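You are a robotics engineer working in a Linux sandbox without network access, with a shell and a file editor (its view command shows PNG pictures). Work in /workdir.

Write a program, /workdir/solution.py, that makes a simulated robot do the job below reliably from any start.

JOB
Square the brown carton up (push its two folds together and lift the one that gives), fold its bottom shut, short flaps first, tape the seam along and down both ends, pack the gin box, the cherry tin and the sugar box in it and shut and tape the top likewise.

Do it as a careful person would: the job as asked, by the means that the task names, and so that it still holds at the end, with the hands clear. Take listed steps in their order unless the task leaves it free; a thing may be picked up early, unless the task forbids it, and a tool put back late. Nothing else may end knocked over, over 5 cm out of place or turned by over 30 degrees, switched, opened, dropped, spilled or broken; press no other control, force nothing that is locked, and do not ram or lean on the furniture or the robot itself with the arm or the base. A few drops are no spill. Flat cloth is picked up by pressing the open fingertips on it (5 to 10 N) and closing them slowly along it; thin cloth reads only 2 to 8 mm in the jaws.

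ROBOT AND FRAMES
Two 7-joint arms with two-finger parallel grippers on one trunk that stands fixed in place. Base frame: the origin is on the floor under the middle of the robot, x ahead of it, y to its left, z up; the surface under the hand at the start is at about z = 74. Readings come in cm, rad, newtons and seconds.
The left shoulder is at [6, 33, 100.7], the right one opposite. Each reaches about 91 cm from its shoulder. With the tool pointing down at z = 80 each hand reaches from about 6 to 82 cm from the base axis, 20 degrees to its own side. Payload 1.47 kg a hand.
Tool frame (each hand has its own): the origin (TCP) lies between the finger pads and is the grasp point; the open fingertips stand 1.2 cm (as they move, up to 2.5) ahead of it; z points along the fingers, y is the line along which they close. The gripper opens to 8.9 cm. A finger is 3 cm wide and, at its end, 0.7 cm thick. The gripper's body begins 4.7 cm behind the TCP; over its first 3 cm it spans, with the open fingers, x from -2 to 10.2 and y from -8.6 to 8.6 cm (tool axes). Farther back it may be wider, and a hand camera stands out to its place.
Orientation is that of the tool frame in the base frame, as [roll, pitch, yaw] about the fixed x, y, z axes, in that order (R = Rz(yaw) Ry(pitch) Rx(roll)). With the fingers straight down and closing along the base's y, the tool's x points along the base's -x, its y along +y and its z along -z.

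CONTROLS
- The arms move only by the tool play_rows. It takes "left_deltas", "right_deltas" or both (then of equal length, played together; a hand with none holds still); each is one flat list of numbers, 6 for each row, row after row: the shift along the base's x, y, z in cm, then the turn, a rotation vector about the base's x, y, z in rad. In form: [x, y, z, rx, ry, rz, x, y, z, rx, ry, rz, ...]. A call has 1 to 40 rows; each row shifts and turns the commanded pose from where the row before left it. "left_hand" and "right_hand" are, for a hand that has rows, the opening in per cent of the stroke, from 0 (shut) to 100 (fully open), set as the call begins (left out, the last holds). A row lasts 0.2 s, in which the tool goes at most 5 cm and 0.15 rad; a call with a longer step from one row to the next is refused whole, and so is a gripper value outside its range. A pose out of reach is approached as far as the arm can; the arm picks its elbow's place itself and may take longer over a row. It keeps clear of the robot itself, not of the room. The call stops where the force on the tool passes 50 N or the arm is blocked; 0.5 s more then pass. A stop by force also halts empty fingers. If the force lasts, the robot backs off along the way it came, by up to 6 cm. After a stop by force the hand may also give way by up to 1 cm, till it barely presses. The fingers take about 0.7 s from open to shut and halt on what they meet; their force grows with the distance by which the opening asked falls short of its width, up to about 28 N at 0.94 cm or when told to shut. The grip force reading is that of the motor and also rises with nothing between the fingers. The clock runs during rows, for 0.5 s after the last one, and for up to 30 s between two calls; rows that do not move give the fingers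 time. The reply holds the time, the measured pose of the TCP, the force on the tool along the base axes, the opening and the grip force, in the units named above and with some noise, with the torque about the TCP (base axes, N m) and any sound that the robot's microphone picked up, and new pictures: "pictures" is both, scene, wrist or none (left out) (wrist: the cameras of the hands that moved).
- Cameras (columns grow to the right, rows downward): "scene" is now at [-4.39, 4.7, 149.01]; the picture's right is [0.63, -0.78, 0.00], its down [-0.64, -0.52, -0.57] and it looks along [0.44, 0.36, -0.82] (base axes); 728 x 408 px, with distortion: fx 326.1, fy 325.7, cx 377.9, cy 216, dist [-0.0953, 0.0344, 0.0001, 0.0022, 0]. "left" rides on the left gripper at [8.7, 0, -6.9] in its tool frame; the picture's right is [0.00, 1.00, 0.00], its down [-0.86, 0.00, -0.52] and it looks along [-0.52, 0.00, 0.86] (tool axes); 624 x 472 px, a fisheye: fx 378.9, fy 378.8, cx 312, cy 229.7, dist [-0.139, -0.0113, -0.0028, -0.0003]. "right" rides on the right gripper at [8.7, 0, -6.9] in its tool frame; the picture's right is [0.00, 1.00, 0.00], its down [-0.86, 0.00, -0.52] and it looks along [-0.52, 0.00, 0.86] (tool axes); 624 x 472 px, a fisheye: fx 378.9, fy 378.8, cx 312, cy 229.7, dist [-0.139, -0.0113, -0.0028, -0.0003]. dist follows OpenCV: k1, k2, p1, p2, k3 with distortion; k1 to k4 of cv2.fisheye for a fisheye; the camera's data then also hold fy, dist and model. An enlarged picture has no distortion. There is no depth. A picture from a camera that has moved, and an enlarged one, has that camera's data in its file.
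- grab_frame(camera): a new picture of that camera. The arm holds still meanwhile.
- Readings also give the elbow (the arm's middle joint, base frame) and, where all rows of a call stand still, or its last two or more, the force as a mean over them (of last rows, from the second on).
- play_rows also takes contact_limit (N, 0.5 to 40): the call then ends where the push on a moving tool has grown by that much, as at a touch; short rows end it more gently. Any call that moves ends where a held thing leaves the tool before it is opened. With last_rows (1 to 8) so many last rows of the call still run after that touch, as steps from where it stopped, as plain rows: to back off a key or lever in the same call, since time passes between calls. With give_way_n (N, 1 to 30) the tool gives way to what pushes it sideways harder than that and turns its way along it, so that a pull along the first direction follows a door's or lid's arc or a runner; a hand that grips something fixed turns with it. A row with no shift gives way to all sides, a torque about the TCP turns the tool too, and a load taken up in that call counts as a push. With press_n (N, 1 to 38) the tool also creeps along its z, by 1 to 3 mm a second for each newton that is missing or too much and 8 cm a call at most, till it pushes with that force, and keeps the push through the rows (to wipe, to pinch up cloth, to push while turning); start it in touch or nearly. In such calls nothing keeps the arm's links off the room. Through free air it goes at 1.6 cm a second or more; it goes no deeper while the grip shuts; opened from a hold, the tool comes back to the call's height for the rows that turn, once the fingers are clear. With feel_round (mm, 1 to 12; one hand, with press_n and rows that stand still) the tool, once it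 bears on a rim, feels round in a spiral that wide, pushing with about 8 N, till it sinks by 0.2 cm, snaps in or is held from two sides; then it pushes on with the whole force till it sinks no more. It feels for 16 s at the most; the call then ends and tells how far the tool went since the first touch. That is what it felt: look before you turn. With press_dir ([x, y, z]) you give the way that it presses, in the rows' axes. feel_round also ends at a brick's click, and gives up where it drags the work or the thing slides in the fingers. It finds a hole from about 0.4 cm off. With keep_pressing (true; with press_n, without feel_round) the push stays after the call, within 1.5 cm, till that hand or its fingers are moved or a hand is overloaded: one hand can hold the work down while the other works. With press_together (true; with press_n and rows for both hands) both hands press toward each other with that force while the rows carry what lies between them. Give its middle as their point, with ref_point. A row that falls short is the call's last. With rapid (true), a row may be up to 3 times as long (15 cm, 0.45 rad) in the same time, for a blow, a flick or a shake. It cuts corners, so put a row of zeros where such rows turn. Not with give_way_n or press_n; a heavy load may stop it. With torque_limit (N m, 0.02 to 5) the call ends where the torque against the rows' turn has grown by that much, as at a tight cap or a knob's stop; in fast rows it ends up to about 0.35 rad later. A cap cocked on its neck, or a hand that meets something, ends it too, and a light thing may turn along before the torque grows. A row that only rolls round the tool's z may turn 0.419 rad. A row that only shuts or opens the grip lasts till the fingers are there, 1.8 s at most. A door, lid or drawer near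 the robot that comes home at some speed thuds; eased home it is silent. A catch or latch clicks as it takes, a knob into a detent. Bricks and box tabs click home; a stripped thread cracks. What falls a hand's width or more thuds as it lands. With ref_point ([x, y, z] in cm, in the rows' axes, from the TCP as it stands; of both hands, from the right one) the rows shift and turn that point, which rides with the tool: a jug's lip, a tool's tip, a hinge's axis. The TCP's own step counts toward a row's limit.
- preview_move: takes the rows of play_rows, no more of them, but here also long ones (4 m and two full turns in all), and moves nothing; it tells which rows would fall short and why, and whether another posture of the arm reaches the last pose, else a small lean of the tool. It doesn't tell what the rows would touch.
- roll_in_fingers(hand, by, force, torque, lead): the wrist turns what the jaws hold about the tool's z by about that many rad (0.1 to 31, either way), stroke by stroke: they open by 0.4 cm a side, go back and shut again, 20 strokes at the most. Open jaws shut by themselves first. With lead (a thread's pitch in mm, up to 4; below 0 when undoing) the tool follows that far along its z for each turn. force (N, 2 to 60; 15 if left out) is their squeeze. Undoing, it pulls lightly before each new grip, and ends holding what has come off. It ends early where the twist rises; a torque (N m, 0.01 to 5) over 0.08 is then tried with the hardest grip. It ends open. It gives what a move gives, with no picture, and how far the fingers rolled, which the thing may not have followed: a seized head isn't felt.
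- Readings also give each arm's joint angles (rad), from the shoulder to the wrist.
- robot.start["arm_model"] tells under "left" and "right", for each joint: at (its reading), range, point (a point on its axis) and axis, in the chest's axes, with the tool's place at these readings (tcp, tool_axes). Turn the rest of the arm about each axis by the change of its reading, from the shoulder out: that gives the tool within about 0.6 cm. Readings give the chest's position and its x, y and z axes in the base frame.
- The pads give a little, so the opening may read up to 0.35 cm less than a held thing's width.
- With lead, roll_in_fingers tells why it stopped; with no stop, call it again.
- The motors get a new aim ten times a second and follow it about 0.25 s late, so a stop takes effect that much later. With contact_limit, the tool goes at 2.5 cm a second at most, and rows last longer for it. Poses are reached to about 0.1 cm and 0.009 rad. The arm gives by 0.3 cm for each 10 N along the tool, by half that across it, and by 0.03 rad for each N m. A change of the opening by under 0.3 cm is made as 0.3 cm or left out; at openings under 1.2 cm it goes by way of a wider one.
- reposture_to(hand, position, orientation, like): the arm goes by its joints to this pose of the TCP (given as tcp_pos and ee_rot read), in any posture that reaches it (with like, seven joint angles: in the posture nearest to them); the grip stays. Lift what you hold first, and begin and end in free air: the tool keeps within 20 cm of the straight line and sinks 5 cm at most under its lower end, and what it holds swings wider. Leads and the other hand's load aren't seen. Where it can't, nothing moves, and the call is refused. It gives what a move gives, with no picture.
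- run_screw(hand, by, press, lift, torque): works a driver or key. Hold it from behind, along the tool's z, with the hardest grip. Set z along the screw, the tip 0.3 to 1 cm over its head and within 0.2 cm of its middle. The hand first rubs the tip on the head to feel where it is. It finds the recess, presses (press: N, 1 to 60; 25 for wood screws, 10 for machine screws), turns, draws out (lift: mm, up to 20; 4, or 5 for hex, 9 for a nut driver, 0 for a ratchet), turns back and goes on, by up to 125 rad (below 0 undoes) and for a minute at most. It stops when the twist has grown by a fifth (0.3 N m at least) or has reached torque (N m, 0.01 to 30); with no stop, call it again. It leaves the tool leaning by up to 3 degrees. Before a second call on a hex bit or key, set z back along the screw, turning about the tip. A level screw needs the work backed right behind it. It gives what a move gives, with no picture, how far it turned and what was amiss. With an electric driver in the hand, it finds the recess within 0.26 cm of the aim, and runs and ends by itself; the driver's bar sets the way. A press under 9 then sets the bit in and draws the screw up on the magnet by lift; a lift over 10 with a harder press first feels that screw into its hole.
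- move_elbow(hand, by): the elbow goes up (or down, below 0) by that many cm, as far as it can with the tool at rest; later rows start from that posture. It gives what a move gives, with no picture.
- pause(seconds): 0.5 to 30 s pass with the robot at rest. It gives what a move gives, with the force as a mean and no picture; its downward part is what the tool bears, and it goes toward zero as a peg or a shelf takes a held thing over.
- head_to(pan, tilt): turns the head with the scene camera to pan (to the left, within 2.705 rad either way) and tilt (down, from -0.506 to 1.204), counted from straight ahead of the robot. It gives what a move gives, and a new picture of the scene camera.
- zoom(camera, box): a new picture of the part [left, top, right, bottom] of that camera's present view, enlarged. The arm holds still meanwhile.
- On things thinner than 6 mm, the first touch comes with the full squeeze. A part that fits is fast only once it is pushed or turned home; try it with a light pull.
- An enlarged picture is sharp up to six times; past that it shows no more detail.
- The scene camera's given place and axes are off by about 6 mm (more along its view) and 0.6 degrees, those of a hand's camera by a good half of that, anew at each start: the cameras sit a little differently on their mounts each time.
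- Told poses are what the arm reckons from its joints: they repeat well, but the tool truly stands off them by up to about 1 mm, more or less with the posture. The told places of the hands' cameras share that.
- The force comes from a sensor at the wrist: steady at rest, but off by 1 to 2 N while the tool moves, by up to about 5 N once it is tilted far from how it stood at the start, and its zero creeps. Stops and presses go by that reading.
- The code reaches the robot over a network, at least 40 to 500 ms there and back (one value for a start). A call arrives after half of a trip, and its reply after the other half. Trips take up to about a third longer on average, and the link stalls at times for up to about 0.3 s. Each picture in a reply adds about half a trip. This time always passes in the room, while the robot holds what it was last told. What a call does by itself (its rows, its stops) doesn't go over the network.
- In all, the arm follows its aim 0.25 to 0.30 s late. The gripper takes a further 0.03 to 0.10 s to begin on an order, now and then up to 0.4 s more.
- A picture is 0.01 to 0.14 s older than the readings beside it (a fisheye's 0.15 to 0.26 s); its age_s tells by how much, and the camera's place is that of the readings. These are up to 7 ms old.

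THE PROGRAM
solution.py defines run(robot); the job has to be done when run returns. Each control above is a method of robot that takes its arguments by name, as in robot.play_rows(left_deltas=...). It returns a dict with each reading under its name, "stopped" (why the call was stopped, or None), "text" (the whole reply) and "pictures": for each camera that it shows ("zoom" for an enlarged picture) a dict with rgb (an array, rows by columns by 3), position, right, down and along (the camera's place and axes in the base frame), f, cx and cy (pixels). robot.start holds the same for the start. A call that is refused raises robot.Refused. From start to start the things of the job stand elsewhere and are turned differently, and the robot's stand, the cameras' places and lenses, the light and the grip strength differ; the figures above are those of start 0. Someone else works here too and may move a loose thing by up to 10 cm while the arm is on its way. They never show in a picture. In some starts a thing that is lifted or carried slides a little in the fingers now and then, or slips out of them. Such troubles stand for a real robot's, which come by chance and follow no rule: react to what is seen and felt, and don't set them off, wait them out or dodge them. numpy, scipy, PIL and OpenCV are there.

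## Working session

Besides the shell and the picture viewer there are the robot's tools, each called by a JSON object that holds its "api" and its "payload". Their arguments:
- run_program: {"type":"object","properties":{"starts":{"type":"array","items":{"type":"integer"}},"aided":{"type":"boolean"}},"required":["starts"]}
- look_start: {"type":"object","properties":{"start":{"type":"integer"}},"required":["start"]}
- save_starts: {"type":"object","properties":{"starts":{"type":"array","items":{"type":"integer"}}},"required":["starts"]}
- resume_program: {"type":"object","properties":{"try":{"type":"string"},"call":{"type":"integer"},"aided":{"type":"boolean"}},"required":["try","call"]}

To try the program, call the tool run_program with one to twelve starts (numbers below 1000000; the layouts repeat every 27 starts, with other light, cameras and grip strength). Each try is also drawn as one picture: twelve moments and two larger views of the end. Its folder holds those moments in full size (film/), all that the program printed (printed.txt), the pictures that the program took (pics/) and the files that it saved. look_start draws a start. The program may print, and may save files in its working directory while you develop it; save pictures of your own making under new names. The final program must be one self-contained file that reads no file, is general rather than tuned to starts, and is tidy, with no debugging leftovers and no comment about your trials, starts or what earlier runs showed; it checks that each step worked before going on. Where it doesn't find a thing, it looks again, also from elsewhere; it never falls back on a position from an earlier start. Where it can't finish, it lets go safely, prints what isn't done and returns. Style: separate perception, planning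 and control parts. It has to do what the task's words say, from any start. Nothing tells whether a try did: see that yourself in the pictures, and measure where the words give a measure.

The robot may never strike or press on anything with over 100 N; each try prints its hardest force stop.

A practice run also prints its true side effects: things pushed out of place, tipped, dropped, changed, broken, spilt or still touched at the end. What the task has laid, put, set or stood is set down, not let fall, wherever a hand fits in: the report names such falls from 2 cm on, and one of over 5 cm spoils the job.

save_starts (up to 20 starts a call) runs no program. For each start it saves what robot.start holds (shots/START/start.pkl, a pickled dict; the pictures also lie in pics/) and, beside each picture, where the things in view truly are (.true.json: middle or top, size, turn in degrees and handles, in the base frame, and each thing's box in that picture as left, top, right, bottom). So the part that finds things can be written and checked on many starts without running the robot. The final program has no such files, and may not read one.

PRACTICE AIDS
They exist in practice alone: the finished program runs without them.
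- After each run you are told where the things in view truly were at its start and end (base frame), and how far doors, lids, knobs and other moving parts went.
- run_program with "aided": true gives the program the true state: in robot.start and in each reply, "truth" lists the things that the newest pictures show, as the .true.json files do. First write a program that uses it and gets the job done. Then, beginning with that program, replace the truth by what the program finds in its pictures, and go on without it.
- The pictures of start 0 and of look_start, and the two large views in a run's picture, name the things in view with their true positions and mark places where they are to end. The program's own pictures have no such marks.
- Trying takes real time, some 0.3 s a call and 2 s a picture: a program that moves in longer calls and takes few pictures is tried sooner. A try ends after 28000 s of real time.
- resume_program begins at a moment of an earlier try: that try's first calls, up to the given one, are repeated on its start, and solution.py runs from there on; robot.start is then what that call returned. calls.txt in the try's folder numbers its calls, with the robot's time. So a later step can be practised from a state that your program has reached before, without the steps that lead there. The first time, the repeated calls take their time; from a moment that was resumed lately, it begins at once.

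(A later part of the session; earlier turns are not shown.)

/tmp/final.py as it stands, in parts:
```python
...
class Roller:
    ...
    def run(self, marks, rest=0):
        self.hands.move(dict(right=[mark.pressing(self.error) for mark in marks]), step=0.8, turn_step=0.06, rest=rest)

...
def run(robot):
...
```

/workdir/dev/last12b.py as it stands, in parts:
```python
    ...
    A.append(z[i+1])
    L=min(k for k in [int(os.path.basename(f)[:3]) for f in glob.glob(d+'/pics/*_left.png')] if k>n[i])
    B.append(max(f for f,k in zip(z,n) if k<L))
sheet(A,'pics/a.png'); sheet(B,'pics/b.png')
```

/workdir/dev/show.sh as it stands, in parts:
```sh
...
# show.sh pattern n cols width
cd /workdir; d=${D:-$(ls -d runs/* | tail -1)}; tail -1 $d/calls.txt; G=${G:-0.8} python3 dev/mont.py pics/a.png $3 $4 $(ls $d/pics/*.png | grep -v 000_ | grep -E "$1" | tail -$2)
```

{"api": "run_program", "payload": {"starts": [152,153,154,155,156,157,158,159,160,161,162,163], "aided": true}}

```text
start 152: the program ran to its end; ended at 810 s after 453 calls; force stops 0; side effects: none; picture: runs/088_start152/film.png
truly, at the start (base frame, cm): brown carton middle [50.8, 13.4, 74.2], turned -75.0 degrees; gin box middle [72.8, 44.0, 75.7], turned -76.0 degrees; brown carton inside top [46.5, 12.3, 82.3], turned -75.0 degrees; cherry tin middle [44.6, 40.4, 76.0], turned 12.0 degrees; sugar box middle [44.5, 32.6, 75.7], turned -3.0 degrees; brown carton back wall middle [54.9, -2.0, 75.1], turned to 178.0 degrees (shut 90.0, open 0.0); brown carton back bottom flap middle [46.1, -4.4, 75.1], turned to 0.0 degrees (shut 90.0, open 0.0); brown carton back top flap middle [63.8, 0.4, 75.1], turned to 0.0 degrees (shut 90.0, open 0.0); brown carton front bottom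 flap middle [41.9, 11.0, 74.2], turned to 0.0 degrees (shut 90.0, open 0.0); brown carton left wall middle [49.7, 17.3, 74.8], turned to 2.0 degrees (shut 90.0, open 0.0); brown carton left bottom flap middle [41.3, 15.0, 74.8], turned to 0.0 degrees (shut 90.0, open 0.0); brown carton front top flap middle [59.6, 15.8, 74.2], turned to 0.0 degrees (shut 90.0, open 0.0); brown carton left top flap middle [58.2, 19.6, 74.8], turned to 0.0 degrees (shut 90.0, open 0.0); red tape gun middle [58.6, -20.3, 76.9], turned 3.0 degrees; leaflet middle [89.3, -2.2, 87.3], turned -85.0 degrees
truly, at the end (base frame, cm): brown carton middle [49.6, 13.6, 79.2], turned 2.0 degrees
truly, parts that move: brown carton back wall turns from 90 (shut) to 0 (open) degrees: 178 at the start, 45 to 178 on the way, 91.1 at the end; brown carton back bottom flap turns from 90 (shut) to 0 (open) degrees: 0 at the start, 0 to 90.3 on the way, 90 at the end; brown carton back top flap turns from 90 (shut) to 0 (open) degrees: 0 at the start, -0.1 to 90.3 on the way, 90.1 at the end; brown carton front bottom flap turns from 90 (shut) to 0 (open) degrees: 0 at the start, -0.2 to 90.3 on the way, 90 at the end; brown carton left wall turns from 90 (shut) to 0 (open) degrees: 2 at the start, 2 to 135 on the way, 88.9 at the end; brown carton left bottom flap turns from 90 (shut) to 0 (open) degrees: 0 at the start, 0 to 153.2 on the way, 89.7 at the end; brown carton front top flap turns from 90 (shut) to 0 (open) degrees: 0 at the start, -0.1 to 90.3 on the way, 90.2 at the end; brown carton left top flap turns from 90 (shut) to 0 (open) degrees: 0 at the start, 0 to 124 on the way, 89.9 at the end
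The gun has to swing [-0.75 -0.51  1.11  2.55  1.12  0.17 -0.63]
The gun has to swing [-0.79 -0.51  1.14  2.53  1.15  0.18 -0.67]
SOUND 433 heard: thud
Beginning a step anew: a move did not get to its end: stopped in row 6 (right hand): the held thing left the tool; the commanded pose is now the measured one.
END far (13, 19, 0)
END after 20 park call 453 real 1383

start 153: the program ran to its end; ended at 843 s after 459 calls; force stops 0; side effects: none; picture: runs/088_start153/film.png
truly, at the start (base frame, cm): brown carton middle [37.8, 24.4, 74.2], turned -92.0 degrees; gin box middle [58.6, 54.4, 75.7], turned 1.0 degrees; brown carton inside top [33.4, 24.6, 82.3], turned -92.0 degrees; cherry tin middle [39.1, 51.5, 76.0], turned -19.0 degrees; sugar box middle [28.7, 46.4, 75.7], turned 6.0 degrees; brown carton back wall middle [37.2, 8.4, 75.1], turned to 178.0 degrees (shut 90.0, open 0.0); brown carton left wall middle [38.0, 28.4, 74.8], turned to 2.0 degrees (shut 90.0, open 0.0); brown carton left top flap middle [46.7, 28.0, 74.8], turned to 0.0 degrees (shut 90.0, open 0.0); brown carton back top flap middle [46.3, 8.0, 75.1], turned to 0.0 degrees (shut 90.0, open 0.0); brown carton back bottom flap middle [28.0, 8.8, 75.1], turned to 0.0 degrees (shut 90.0, open 0.0); brown carton left bottom flap middle [29.3, 28.8, 74.8], turned to 0.0 degrees (shut 90.0, open 0.0); red tape gun middle [47.4, -10.5, 76.9], turned -19.0 degrees; brown carton front top flap middle [47.0, 24.0, 74.2], turned to 0.0 degrees (shut 90.0, open 0.0); brown carton front bottom flap middle [28.7, 24.8, 74.2], turned to 0.0 degrees (shut 90.0, open 0.0)
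truly, at the end (base frame, cm): brown carton middle [43.9, 21.6, 79.2], turned 15.0 degrees; brown carton left top flap middle [38.2, 11.8, 83.9], turned to 90.0 degrees (shut 90.0, open 0.0); brown carton front top flap middle [44.9, 17.7, 84.3], turned to 90.3 degrees (shut 90.0, open 0.0); brown carton left wall middle [34.3, 10.7, 79.2], turned to 88.9 degrees (shut 90.0, open 0.0)
truly, parts that move: brown carton back wall turns from 90 (shut) to 0 (open) degrees: 178 at the start, 45 to 178 on the way, 91.1 at the end; brown carton left wall turns from 90 (shut) to 0 (open) degrees: 2 at the start, 2 to 135 on the way, 88.9 at the end; brown carton left top flap turns from 90 (shut) to 0 (open) degrees: 0 at the start, 0 to 123.8 on the way, 90 at the end; brown carton back top flap turns from 90 (shut) to 0 (open) degrees: 0 at the start, 0 to 90.3 on the way, 90.2 at the end; brown carton back bottom flap turns from 90 (shut) to 0 (open) degrees: 0 at the start, 0 to 90.3 on the way, 90 at the end; brown carton left bottom flap turns from 90 (shut) to 0 (open) degrees: 0 at the start, 0 to 151.9 on the way, 89.7 at the end; brown carton front top flap turns from 90 (shut) to 0 (open) degrees: 0 at the start, 0 to 90.3 on the way, 90.3 at the end; brown carton front bottom flap turns from 90 (shut) to 0 (open) degrees: 0 at the start, 0 to 90.3 on the way, 90 at the end
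The gun has to swing [ 1.18 -0.38 -0.55  2.42  1.35  0.35  0.33]
END far (13, 19, 0)
END after 20 park call 459 real 1409

start 154: the program ran to its end; ended at 803 s after 441 calls; force stops 0; side effects: none; picture: runs/088_start154/film.png
truly, at the start (base frame, cm): gin box middle [75.1, 27.7, 75.7], turned -3.0 degrees; brown carton inside top [60.2, 11.0, 82.3], turned -90.0 degrees; cherry tin middle [63.5, 34.1, 76.0], turned 168.0 degrees; sugar box middle [50.2, 28.2, 75.7], turned 70.0 degrees; brown carton back bottom flap middle [55.7, -5.0, 75.1], turned to 0.0 degrees (shut 90.0, open 0.0); brown carton front bottom flap middle [55.6, 11.0, 74.2], turned to 0.0 degrees (shut 90.0, open 0.0); brown carton back wall middle [64.8, -4.9, 75.1], turned to 178.0 degrees (shut 90.0, open 0.0); brown carton left bottom flap middle [55.9, 15.0, 74.8], turned to 0.0 degrees (shut 90.0, open 0.0); red tape gun middle [65.2, -22.7, 76.9], turned -12.0 degrees
truly, at the end (base frame, cm): brown carton middle [54.1, 12.1, 79.2], turned -3.0 degrees
truly, parts that move: brown carton back bottom flap turns from 90 (shut) to 0 (open) degrees: 0 at the start, 0 to 90.3 on the way, 90 at the end; brown carton front bottom flap turns from 90 (shut) to 0 (open) degrees: 0 at the start, 0 to 90.3 on the way, 90 at the end; brown carton back wall turns from 90 (shut) to 0 (open) degrees: 178 at the start, 45 to 178 on the way, 91 at the end; brown carton left bottom flap turns from 90 (shut) to 0 (open) degrees: 0 at the start, 0 to 151.8 on the way, 89.7 at the end; brown carton left wall turns from 90 (shut) to 0 (open) degrees: 2 at the start, 2 to 135 on the way, 89 at the end; brown carton left top flap turns from 90 (shut) to 0 (open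) degrees: 0 at the start, 0 to 124.7 on the way, 90 at the end; brown carton front top flap turns from 90 (shut) to 0 (open) degrees: 0 at the start, 0 to 90.3 on the way, 90.3 at the end; brown carton right bottom flap turns from 90 (shut) to 0 (open) degrees: -0 at the start, -0 to 148.9 on the way, 89.7 at the end
END far (13, 19, 0)
END after 20 park call 441 real 1336

start 155: the program ran to its end; ended at 780 s after 432 calls; force stops 0; side effects: none; picture: runs/088_start155/film.png
truly, at the start (base frame, cm): brown carton middle [56.8, 16.0, 74.2], turned -90.0 degrees; gin box middle [68.8, 40.5, 75.7], turned -85.0 degrees; brown carton inside top [52.3, 16.0, 82.3], turned -90.0 degrees; cherry tin middle [59.5, 36.7, 76.0], turned -126.0 degrees; sugar box middle [41.7, 36.4, 75.7], turned 83.0 degrees; brown carton back bottom flap middle [47.7, 0.0, 75.1], turned to 0.0 degrees (shut 90.0, open 0.0); brown carton back wall middle [56.8, 0.0, 75.1], turned to 178.0 degrees (shut 90.0, open 0.0); brown carton front bottom flap middle [47.7, 16.0, 74.2], turned to 0.0 degrees (shut 90.0, open 0.0); brown carton back top flap middle [65.9, 0.0, 75.1], turned to 0.0 degrees (shut 90.0, open 0.0); brown carton left bottom flap middle [48.1, 20.0, 74.8], turned to 0.0 degrees (shut 90.0, open 0.0); brown carton left wall middle [56.8, 20.0, 74.8], turned to 2.0 degrees (shut 90.0, open 0.0); red tape gun middle [61.7, -21.8, 76.9], turned -2.0 degrees; brown carton front top flap middle [65.9, 16.0, 74.2], turned to 0.0 degrees (shut 90.0, open 0.0); brown carton left top flap middle [65.5, 20.0, 74.8], turned to 0.0 degrees (shut 90.0, open 0.0)
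truly, at the end (base frame, cm): brown carton middle [49.8, 13.9, 79.2], turned 2.0 degrees
truly, parts that move: brown carton back bottom flap turns from 90 (shut) to 0 (open) degrees: 0 at the start, 0 to 90.3 on the way, 90 at the end; brown carton back wall turns from 90 (shut) to 0 (open) degrees: 178 at the start, 45 to 178 on the way, 91.1 at the end; brown carton front bottom flap turns from 90 (shut) to 0 (open) degrees: 0 at the start, 0 to 90.3 on the way, 90 at the end; brown carton back top flap turns from 90 (shut) to 0 (open) degrees: 0 at the start, -0.8 to 90.3 on the way, 90.2 at the end; brown carton left bottom flap turns from 90 (shut) to 0 (open) degrees: 0 at the start, 0 to 149.2 on the way, 89.7 at the end; brown carton left wall turns from 90 (shut) to 0 (open) degrees: 2 at the start, 2 to 135 on the way, 88.9 at the end; brown carton front top flap turns from 90 (shut) to 0 (open) degrees: 0 at the start, -3.9 to 90.3 on the way, 90.2 at the end; brown carton left top flap turns from 90 (shut) to 0 (open) degrees: 0 at the start, -0.2 to 123.7 on the way, 89.9 at the end
END far (13, 19, 0)
END after 20 park call 432 real 1274

start 156: the program ran to its end; ended at 798 s after 442 calls; force stops 0; side effects: none; picture: runs/088_start156/film.png
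truly, at the start (base frame, cm): brown carton middle [40.7, 19.7, 74.2], turned -98.0 degrees; gin box middle [62.6, 33.8, 75.7], turned -96.0 degrees; brown carton inside top [36.3, 20.3, 82.3], turned -98.0 degrees; cherry tin middle [50.6, 44.9, 76.0], turned -48.0 degrees; sugar box middle [39.5, 46.9, 75.7], turned -95.0 degrees; brown carton back top flap middle [47.6, 2.7, 75.1], turned to 0.0 degrees (shut 90.0, open 0.0); brown carton back wall middle [38.6, 3.9, 75.1], turned to 178.0 degrees (shut 90.0, open 0.0); red tape gun middle [52.9, -17.4, 76.9], turned 14.0 degrees; brown carton back bottom flap middle [29.5, 5.1, 75.1], turned to 0.0 degrees (shut 90.0, open 0.0); brown carton front top flap middle [49.8, 18.5, 74.2], turned to 0.0 degrees (shut 90.0, open 0.0); brown carton left top flap middle [49.9, 22.5, 74.8], turned to 0.0 degrees (shut 90.0, open 0.0); brown carton left wall middle [41.2, 23.7, 74.8], turned to 2.0 degrees (shut 90.0, open 0.0); brown carton front bottom flap middle [31.7, 20.9, 74.2], turned to 0.0 degrees (shut 90.0, open 0.0); brown carton left bottom flap middle [32.6, 24.9, 74.8], turned to 0.0 degrees (shut 90.0, open 0.0); leaflet middle [79.8, 17.4, 87.3], turned -87.0 degrees
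truly, at the end (base frame, cm): brown carton middle [49.6, 13.8, 79.2], turned 1.0 degrees
truly, parts that move: brown carton back top flap turns from 90 (shut) to 0 (open) degrees: 0 at the start, -0.1 to 90.3 on the way, 90.1 at the end; brown carton back wall turns from 90 (shut) to 0 (open) degrees: 178 at the start, 45 to 178 on the way, 91.1 at the end; brown carton back bottom flap turns from 90 (shut) to 0 (open) degrees: 0 at the start, 0 to 90.3 on the way, 90 at the end; brown carton front top flap turns from 90 (shut) to 0 (open) degrees: 0 at the start, 0 to 90.3 on the way, 90.2 at the end; brown carton left top flap turns from 90 (shut) to 0 (open) degrees: 0 at the start, 0 to 122 on the way, 89.9 at the end; brown carton left wall turns from 90 (shut) to 0 (open) degrees: 2 at the start, 2 to 135 on the way, 88.9 at the end; brown carton front bottom flap turns from 90 (shut) to 0 (open) degrees: 0 at the start, -0.2 to 90.3 on the way, 90 at the end; brown carton left bottom flap turns from 90 (shut) to 0 (open) degrees: 0 at the start, 0 to 151 on the way, 89.7 at the end
TRUE MOVE 240 cherry tin [50.6 44.9 76. ] [50.2 49.9 76. ] -48.0 0
TRUE MOVE 241 cherry tin [50.2 49.9 76. ] [50.  52.6 76. ] -47.0 0
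Beginning a step anew: the cherry tin is not between the fingers.
END far (13, 19, 0)
END after 20 park call 442 real 1304

start 157: the program ran to its end; ended at 1002 s after 473 calls; force stops 0; side effects: none; picture: runs/088_start157/film.png
truly, at the start (base frame, cm): gin box middle [81.8, 39.1, 75.7], turned 148.0 degrees; brown carton inside top [60.3, 8.8, 82.3], turned -113.0 degrees; cherry tin middle [69.3, 29.3, 76.0], turned -41.0 degrees; sugar box middle [57.8, 37.4, 75.7], turned 75.0 degrees; brown carton back bottom flap middle [49.9, -4.2, 75.1], turned to 0.0 degrees (shut 90.0, open 0.0); brown carton right bottom flap middle [48.7, -8.1, 74.5], turned to -0.0 degrees (shut 90.0, open 0.0); brown carton back wall middle [58.3, -7.7, 75.1], turned to 178.0 degrees (shut 90.0, open 0.0); brown carton back top flap middle [66.8, -11.2, 75.1], turned to 0.0 degrees (shut 90.0, open 0.0); brown carton front bottom flap middle [56.0, 10.5, 74.2], turned to 0.0 degrees (shut 90.0, open 0.0); brown carton left bottom flap middle [57.9, 14.1, 74.8], turned to 0.0 degrees (shut 90.0, open 0.0); brown carton left wall middle [66.0, 10.8, 74.8], turned to 2.0 degrees (shut 90.0, open 0.0); brown carton front top flap middle [72.9, 3.6, 74.2], turned to 0.0 degrees (shut 90.0, open 0.0); red tape gun middle [72.5, -25.6, 76.9], turned 15.0 degrees; brown carton left top flap middle [74.1, 7.4, 74.8], turned to 0.0 degrees (shut 90.0, open 0.0)
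truly, at the end (base frame, cm): brown carton middle [54.8, 11.7, 79.2], turned -3.0 degrees; brown carton inside top [54.3, 3.6, 74.8], turned -3.0 degrees
truly, parts that move: brown carton back bottom flap turns from 90 (shut) to 0 (open) degrees: 0 at the start, -1.5 to 90.3 on the way, 90 at the end; brown carton right bottom flap turns from 90 (shut) to 0 (open) degrees: -0 at the start, -0 to 150.9 on the way, 89.7 at the end; brown carton back wall turns from 90 (shut) to 0 (open) degrees: 178 at the start, 45 to 178 on the way, 91.2 at the end; brown carton back top flap turns from 90 (shut) to 0 (open) degrees: 0 at the start, -0.1 to 90.3 on the way, 90.1 at the end; brown carton front bottom flap turns from 90 (shut) to 0 (open) degrees: 0 at the start, -1.4 to 90.3 on the way, 90 at the end; brown carton left bottom flap turns from 90 (shut) to 0 (open) degrees: 0 at the start, 0 to 151.2 on the way, 89.7 at the end; brown carton left wall turns from 90 (shut) to 0 (open) degrees: 2 at the start, 2 to 135 on the way, 88.8 at the end; brown carton front top flap turns from 90 (shut) to 0 (open) degrees: 0 at the start, 0 to 90.3 on the way, 90.2 at the end
The gun has to swing [ 0.51 -0.47 -0.09  2.4   1.14  0.37  0.76]
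The posture was refused right [ 0.51 -0.47 -0.09  2.4   1.14  0.37  0.76] [ 0.11 -0.16  0.06  2.47  0.95  0.09 -1.  ]
END far (13, 19, 0)
END after 20 park call 473 real 1549

start 158: the program ran to its end; ended at 1121 s after 613 calls; force stops 0; side effects: none; picture: runs/088_start158/film.png
truly, at the start (base frame, cm): brown carton middle [52.1, 14.8, 74.2], turned -72.0 degrees; gin box middle [68.7, 44.7, 75.7], turned 0.0 degrees; brown carton inside top [47.9, 13.5, 82.3], turned -72.0 degrees; cherry tin middle [61.0, 33.6, 76.0], turned -21.0 degrees; sugar box middle [46.9, 39.0, 75.7], turned -117.0 degrees; brown carton back wall middle [56.9, -0.4, 75.1], turned to 178.0 degrees (shut 90.0, open 0.0); brown carton back bottom flap middle [48.2, -3.2, 75.1], turned to 0.0 degrees (shut 90.0, open 0.0); brown carton back top flap middle [65.6, 2.3, 75.1], turned to 0.0 degrees (shut 90.0, open 0.0); brown carton front bottom flap middle [43.4, 12.1, 74.2], turned to 0.0 degrees (shut 90.0, open 0.0); brown carton left wall middle [50.9, 18.7, 74.8], turned to 2.0 degrees (shut 90.0, open 0.0); brown carton left bottom flap middle [42.6, 16.0, 74.8], turned to 0.0 degrees (shut 90.0, open 0.0); brown carton front top flap middle [60.8, 17.6, 74.2], turned to 0.0 degrees (shut 90.0, open 0.0); brown carton left top flap middle [59.2, 21.3, 74.8], turned to 0.0 degrees (shut 90.0, open 0.0); red tape gun middle [65.0, -20.9, 76.9], turned -6.0 degrees; leaflet middle [90.6, 20.0, 87.3], turned -93.0 degrees
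truly, at the end (base frame, cm): brown carton middle [49.7, 14.0, 79.2], turned 2.0 degrees
truly, parts that move: brown carton back wall turns from 90 (shut) to 0 (open) degrees: 178 at the start, 45 to 178 on the way, 91.1 at the end; brown carton back bottom flap turns from 90 (shut) to 0 (open) degrees: 0 at the start, 0 to 90.3 on the way, 90 at the end; brown carton back top flap turns from 90 (shut) to 0 (open) degrees: 0 at the start, -0.3 to 90.3 on the way, 90.1 at the end; brown carton front bottom flap turns from 90 (shut) to 0 (open) degrees: 0 at the start, -0.4 to 90.3 on the way, 90 at the end; brown carton left wall turns from 90 (shut) to 0 (open) degrees: 2 at the start, 2 to 135 on the way, 88.9 at the end; brown carton left bottom flap turns from 90 (shut) to 0 (open) degrees: 0 at the start, 0 to 148.7 on the way, 89.7 at the end; brown carton front top flap turns from 90 (shut) to 0 (open) degrees: 0 at the start, -2.7 to 90.3 on the way, 90.2 at the end; brown carton left top flap turns from 90 (shut) to 0 (open) degrees: 0 at the start, 0 to 123.1 on the way, 89.9 at the end
SOUND 129 heard: thud
Beginning a step anew: a move did not get to its end: stopped in row 12 (right hand): the held thing left the tool; the commanded pose is now the measured one.
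TRUE MOVE 143 red tape gun [56.3  2.7 76.7] [58.9 -6.2 76.8] 0.0 176
Beginning a step anew: there is no getting at the handle of the tape gun.
The posture was refused right [ 2.09 -0.71 -1.23  1.62 -0.67  1.75 -2.29] [ 0.22  0.29 -0.03  1.25  0.01  1.6   0.29]
The robot chooses
Beginning a step anew: something is in the way of a hand.
END far (13, 19, 0)
END after 20 park call 613 real 1835

start 159: the program ran to its end; ended at 880 s after 436 calls; force stops 0; side effects: none; picture: runs/088_start159/film.png
truly, at the start (base frame, cm): gin box middle [71.2, 32.1, 75.7], turned 87.0 degrees; brown carton inside top [44.8, 17.3, 82.3], turned -94.0 degrees; cherry tin middle [53.3, 45.3, 76.0], turned -72.0 degrees; sugar box middle [42.8, 37.3, 75.7], turned 25.0 degrees; brown carton back wall middle [48.1, 1.0, 75.1], turned to 178.0 degrees (shut 90.0, open 0.0); brown carton back bottom flap middle [39.0, 1.6, 75.1], turned to 0.0 degrees (shut 90.0, open 0.0); brown carton back top flap middle [57.2, 0.3, 75.1], turned to 0.0 degrees (shut 90.0, open 0.0); brown carton left bottom flap middle [40.8, 21.6, 74.8], turned to 0.0 degrees (shut 90.0, open 0.0); brown carton front bottom flap middle [40.1, 17.6, 74.2], turned to 0.0 degrees (shut 90.0, open 0.0); brown carton left wall middle [49.5, 20.9, 74.8], turned to 2.0 degrees (shut 90.0, open 0.0); brown carton front top flap middle [58.4, 16.3, 74.2], turned to 0.0 degrees (shut 90.0, open 0.0); brown carton left top flap middle [58.3, 20.3, 74.8], turned to 0.0 degrees (shut 90.0, open 0.0); red tape gun middle [58.4, -21.5, 76.9], turned -11.0 degrees
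truly, at the end (base frame, cm): brown carton middle [49.5, 13.6, 79.2], turned 2.0 degrees
truly, parts that move: brown carton back wall turns from 90 (shut) to 0 (open) degrees: 178 at the start, 45 to 178 on the way, 91.1 at the end; brown carton back bottom flap turns from 90 (shut) to 0 (open) degrees: 0 at the start, 0 to 90.3 on the way, 90 at the end; brown carton back top flap turns from 90 (shut) to 0 (open) degrees: 0 at the start, -0.1 to 90.3 on the way, 90.1 at the end; brown carton left bottom flap turns from 90 (shut) to 0 (open) degrees: 0 at the start, 0 to 152.3 on the way, 89.7 at the end; brown carton front bottom flap turns from 90 (shut) to 0 (open) degrees: 0 at the start, -0.1 to 90.3 on the way, 90 at the end; brown carton left wall turns from 90 (shut) to 0 (open) degrees: 2 at the start, 2 to 135 on the way, 88.9 at the end; brown carton front top flap turns from 90 (shut) to 0 (open) degrees: 0 at the start, 0 to 90.3 on the way, 90.2 at the end; brown carton left top flap turns from 90 (shut) to 0 (open) degrees: 0 at the start, 0 to 124.1 on the way, 89.9 at the end
TRUE MOVE 216 gin box [71.2 32.1 75.7] [70.1 37.4 75.7] 87.0 0
Beginning a step anew: something is in the way of a hand.
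END far (13, 19, 0)
END after 20 park call 436 real 1403

start 160: the program ran to its end; ended at 861 s after 471 calls; force stops 0; side effects: none; picture: runs/088_start160/film.png
truly, at the start (base frame, cm): brown carton middle [60.6, 14.4, 74.2], turned -91.0 degrees; gin box middle [84.1, 43.7, 75.7], turned 23.0 degrees; brown carton inside top [56.1, 14.4, 82.3], turned -91.0 degrees; cherry tin middle [72.0, 36.9, 76.0], turned -160.0 degrees; sugar box middle [61.1, 35.5, 75.7], turned -170.0 degrees; brown carton back bottom flap middle [51.1, -1.5, 75.1], turned to 0.0 degrees (shut 90.0, open 0.0); brown carton back wall middle [60.3, -1.6, 75.1], turned to 178.0 degrees (shut 90.0, open 0.0); brown carton front bottom flap middle [51.4, 14.5, 74.2], turned to 0.0 degrees (shut 90.0, open 0.0); brown carton left bottom flap middle [51.9, 18.5, 74.8], turned to 0.0 degrees (shut 90.0, open 0.0); brown carton back top flap middle [69.4, -1.8, 75.1], turned to 0.0 degrees (shut 90.0, open 0.0); brown carton left wall middle [60.6, 18.4, 74.8], turned to 2.0 degrees (shut 90.0, open 0.0); brown carton front top flap middle [69.7, 14.2, 74.2], turned to 0.0 degrees (shut 90.0, open 0.0); brown carton left top flap middle [69.4, 18.2, 74.8], turned to 0.0 degrees (shut 90.0, open 0.0); red tape gun middle [73.2, -24.2, 76.9], turned -4.0 degrees
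truly, at the end (base frame, cm): brown carton middle [61.2, 6.1, 79.2], turned -10.0 degrees
truly, parts that move: brown carton back bottom flap turns from 90 (shut) to 0 (open) degrees: 0 at the start, 0 to 90.3 on the way, 90 at the end; brown carton back wall turns from 90 (shut) to 0 (open) degrees: 178 at the start, 45 to 178 on the way, 91.1 at the end; brown carton front bottom flap turns from 90 (shut) to 0 (open) degrees: 0 at the start, 0 to 90.3 on the way, 90 at the end; brown carton left bottom flap turns from 90 (shut) to 0 (open) degrees: 0 at the start, 0 to 149.9 on the way, 89.7 at the end; brown carton back top flap turns from 90 (shut) to 0 (open) degrees: 0 at the start, -0.1 to 90.3 on the way, 90.1 at the end; brown carton left wall turns from 90 (shut) to 0 (open) degrees: 2 at the start, 2 to 135 on the way, 88.9 at the end; brown carton front top flap turns from 90 (shut) to 0 (open) degrees: 0 at the start, 0 to 90.3 on the way, 90.2 at the end; brown carton left top flap turns from 90 (shut) to 0 (open) degrees: 0 at the start, 0 to 122.6 on the way, 89.9 at the end
The gun has to swing [ 1.04  0.27 -0.92  2.15  0.09  0.06  0.21]
END far (11, 19, -12)
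END after 20 park call 471 real 1387

start 161: the program ran to its end; ended at 912 s after 481 calls; force stops 0; side effects: none; picture: runs/088_start161/film.png
truly, at the start (base frame, cm): gin box middle [71.9, 44.2, 75.7], turned 48.0 degrees; brown carton inside top [50.5, 20.4, 82.3], turned -101.0 degrees; cherry tin middle [60.6, 45.9, 76.0], turned 19.0 degrees; sugar box middle [43.3, 44.1, 75.7], turned -117.0 degrees; brown carton back wall middle [51.8, 3.9, 75.1], turned to 178.0 degrees (shut 90.0, open 0.0); brown carton back top flap middle [60.8, 2.1, 75.1], turned to 0.0 degrees (shut 90.0, open 0.0); brown carton back bottom flap middle [42.9, 5.6, 75.1], turned to 0.0 degrees (shut 90.0, open 0.0); brown carton front top flap middle [63.9, 17.8, 74.2], turned to 0.0 degrees (shut 90.0, open 0.0); red tape gun middle [56.7, -21.8, 76.9], turned -2.0 degrees; brown carton left wall middle [55.7, 23.5, 74.8], turned to 2.0 degrees (shut 90.0, open 0.0); brown carton front bottom flap middle [45.9, 21.3, 74.2], turned to 0.0 degrees (shut 90.0, open 0.0); brown carton left top flap middle [64.3, 21.8, 74.8], turned to 0.0 degrees (shut 90.0, open 0.0); brown carton left bottom flap middle [47.1, 25.2, 74.8], turned to 0.0 degrees (shut 90.0, open 0.0); leaflet middle [91.2, 8.0, 87.3], turned -90.0 degrees
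truly, at the end (base frame, cm): brown carton middle [49.9, 13.9, 79.2], turned 1.0 degrees
truly, parts that move: brown carton back wall turns from 90 (shut) to 0 (open) degrees: 178 at the start, 45 to 178 on the way, 91.1 at the end; brown carton back top flap turns from 90 (shut) to 0 (open) degrees: 0 at the start, -0.3 to 90.3 on the way, 90.2 at the end; brown carton back bottom flap turns from 90 (shut) to 0 (open) degrees: 0 at the start, 0 to 90.3 on the way, 90 at the end; brown carton front top flap turns from 90 (shut) to 0 (open) degrees: 0 at the start, 0 to 90.3 on the way, 90.2 at the end; brown carton left wall turns from 90 (shut) to 0 (open) degrees: 2 at the start, 2 to 135 on the way, 88.9 at the end; brown carton front bottom flap turns from 90 (shut) to 0 (open) degrees: 0 at the start, -0.3 to 90.3 on the way, 90 at the end; brown carton left top flap turns from 90 (shut) to 0 (open) degrees: 0 at the start, 0 to 124.4 on the way, 90 at the end; brown carton left bottom flap turns from 90 (shut) to 0 (open) degrees: 0 at the start, 0 to 151 on the way, 89.7 at the end
TRUE MOVE 283 sugar box [43.3 44.1 75.7] [38.  46.  75.7] -119.0 0
Beginning a step anew: something is in the way of a hand.
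END far (13, 19, 0)
END after 20 park call 481 real 1462

start 162: the program ran to its end; ended at 892 s after 489 calls; force stops 0; side effects: none; picture: runs/088_start162/film.png
truly, at the start (base frame, cm): brown carton middle [39.5, 23.5, 74.2], turned -70.0 degrees; gin box middle [53.4, 53.3, 75.7], turned -89.0 degrees; brown carton inside top [35.4, 21.9, 82.3], turned -70.0 degrees; cherry tin middle [39.7, 45.9, 76.0], turned -32.0 degrees; sugar box middle [62.4, 52.1, 75.7], turned -66.0 degrees; brown carton back bottom flap middle [36.5, 5.3, 75.1], turned to 0.0 degrees (shut 90.0, open 0.0); brown carton back wall middle [45.1, 8.5, 75.1], turned to 178.0 degrees (shut 90.0, open 0.0); brown carton left top flap middle [46.3, 30.3, 74.8], turned to 0.0 degrees (shut 90.0, open 0.0); brown carton left wall middle [38.1, 27.2, 74.8], turned to 2.0 degrees (shut 90.0, open 0.0); brown carton front top flap middle [48.1, 26.6, 74.2], turned to 0.0 degrees (shut 90.0, open 0.0); brown carton back top flap middle [53.7, 11.7, 75.1], turned to 0.0 degrees (shut 90.0, open 0.0); brown carton front bottom flap middle [31.0, 20.3, 74.2], turned to 0.0 degrees (shut 90.0, open 0.0); brown carton left bottom flap middle [29.9, 24.2, 74.8], turned to 0.0 degrees (shut 90.0, open 0.0); red tape gun middle [53.2, -12.4, 76.9], turned -11.0 degrees
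truly, at the end (base frame, cm): brown carton middle [49.6, 16.9, 79.2], turned 2.0 degrees; brown carton left top flap middle [41.9, 8.5, 83.9], turned to 89.9 degrees (shut 90.0, open 0.0)
truly, parts that move: brown carton back bottom flap turns from 90 (shut) to 0 (open) degrees: 0 at the start, 0 to 90.3 on the way, 90 at the end; brown carton back wall turns from 90 (shut) to 0 (open) degrees: 178 at the start, 45 to 178 on the way, 91.1 at the end; brown carton left top flap turns from 90 (shut) to 0 (open) degrees: 0 at the start, 0 to 125.6 on the way, 89.9 at the end; brown carton left wall turns from 90 (shut) to 0 (open) degrees: 2 at the start, 2 to 135 on the way, 88.9 at the end; brown carton front top flap turns from 90 (shut) to 0 (open) degrees: 0 at the start, 0 to 90.3 on the way, 90.2 at the end; brown carton back top flap turns from 90 (shut) to 0 (open) degrees: 0 at the start, -0.3 to 90.3 on the way, 90.1 at the end; brown carton front bottom flap turns from 90 (shut) to 0 (open) degrees: 0 at the start, -0.2 to 90.3 on the way, 90 at the end; brown carton left bottom flap turns from 90 (shut) to 0 (open) degrees: 0 at the start, 0 to 153 on the way, 89.7 at the end
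SOUND 266 heard: thud
Beginning a step anew: a move did not get to its end: stopped in row 8 (left hand): the held thing left the tool; the commanded pose is now the measured one.
Beginning a step anew: a move did not get to its end: stopped in row 4 (left hand): the held thing left the tool; the commanded pose is now the measured one.
END far (13, 19, 0)
END after 20 park call 489 real 1462

start 163: the program ran to its end; ended at 942 s after 512 calls; force stops 0; side effects: none; picture: runs/088_start163/film.png
truly, at the start (base frame, cm): brown carton middle [57.7, 11.3, 74.2], turned -90.0 degrees; gin box middle [70.4, 43.5, 75.7], turned -52.0 degrees; brown carton inside top [53.3, 11.3, 82.3], turned -90.0 degrees; cherry tin middle [77.1, 29.8, 76.0], turned -77.0 degrees; sugar box middle [48.4, 37.8, 75.7], turned -109.0 degrees; brown carton back wall middle [57.8, -4.7, 75.1], turned to 178.0 degrees (shut 90.0, open 0.0); brown carton back bottom flap middle [48.6, -4.7, 75.1], turned to 0.0 degrees (shut 90.0, open 0.0); brown carton back top flap middle [66.9, -4.7, 75.1], turned to 0.0 degrees (shut 90.0, open 0.0); brown carton front bottom flap middle [48.6, 11.3, 74.2], turned to 0.0 degrees (shut 90.0, open 0.0); brown carton left bottom flap middle [49.0, 15.3, 74.8], turned to 0.0 degrees (shut 90.0, open 0.0); brown carton left wall middle [57.7, 15.3, 74.8], turned to 2.0 degrees (shut 90.0, open 0.0); brown carton front top flap middle [66.9, 11.3, 74.2], turned to 0.0 degrees (shut 90.0, open 0.0); red tape gun middle [61.9, -24.3, 76.9], turned 0.0 degrees; brown carton left top flap middle [66.5, 15.3, 74.8], turned to 0.0 degrees (shut 90.0, open 0.0)
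truly, at the end (base frame, cm): brown carton middle [49.5, 14.0, 79.2], turned 2.0 degrees
truly, parts that move: brown carton back wall turns from 90 (shut) to 0 (open) degrees: 178 at the start, 45 to 178 on the way, 91.1 at the end; brown carton back bottom flap turns from 90 (shut) to 0 (open) degrees: 0 at the start, 0 to 90.3 on the way, 90 at the end; brown carton back top flap turns from 90 (shut) to 0 (open) degrees: 0 at the start, -0.2 to 90.3 on the way, 90.2 at the end; brown carton front bottom flap turns from 90 (shut) to 0 (open) degrees: 0 at the start, 0 to 90.3 on the way, 90 at the end; brown carton left bottom flap turns from 90 (shut) to 0 (open) degrees: 0 at the start, 0 to 150.9 on the way, 89.7 at the end; brown carton left wall turns from 90 (shut) to 0 (open) degrees: 2 at the start, 2 to 135 on the way, 88.9 at the end; brown carton front top flap turns from 90 (shut) to 0 (open) degrees: 0 at the start, -2.5 to 90.3 on the way, 90.2 at the end; brown carton left top flap turns from 90 (shut) to 0 (open) degrees: 0 at the start, 0 to 124.3 on the way, 89.9 at the end
Beginning a step anew: a move did not get to its end: stopped in row 7 (right hand): the held thing left the tool; the commanded pose is now the measured one.
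The gun has to swing [ 0.72 -0.01 -0.76  2.08 -2.58 -0.36  2.41]
The posture was refused right [ 0.72 -0.01 -0.76  2.08 -2.58 -0.36  2.41] [ 1.23 -0.63 -0.64  2.6   1.06  0.06  0.61]
The robot chooses
Beginning a step anew: a move was refused: it found no way there; nothing moved.
The gun has to swing [ 0.62 -0.04 -0.56  1.68 -2.99 -0.72  2.89]
The posture was refused right [ 0.62 -0.04 -0.56  1.68 -2.99 -0.72  2.89] [ 0.24 -0.18 -0.21  2.49 -0.9   0.06  0.9 ]
END far (13, 19, 0)
END after 20 park call 512 real 1503
```

```bash
cd /workdir && python3 src/final.py && python3 - <<'E'
import glob,cv2,numpy as np
T=[]
for f in sorted(glob.glob('runs/088_*/far_wall.png')):
    im=cv2.imread(f); cv2.putText(im,f[9:17],(60,210),0,.5,(0,255,0)); T.append(im)
cv2.imwrite('pics/a.png',np.vstack([np.hstack(T[i:i+4]) for i in range(0,12,4)]))
import subprocess
fs=[sorted(glob.glob(d+'/pics/*_left.png'))[-1] for d in sorted(glob.glob('runs/088_*'))]
subprocess.run(['python3','dev/mont.py','pics/b.png','4','330']+fs)
E
```

```text
2412 lines; long: []
```

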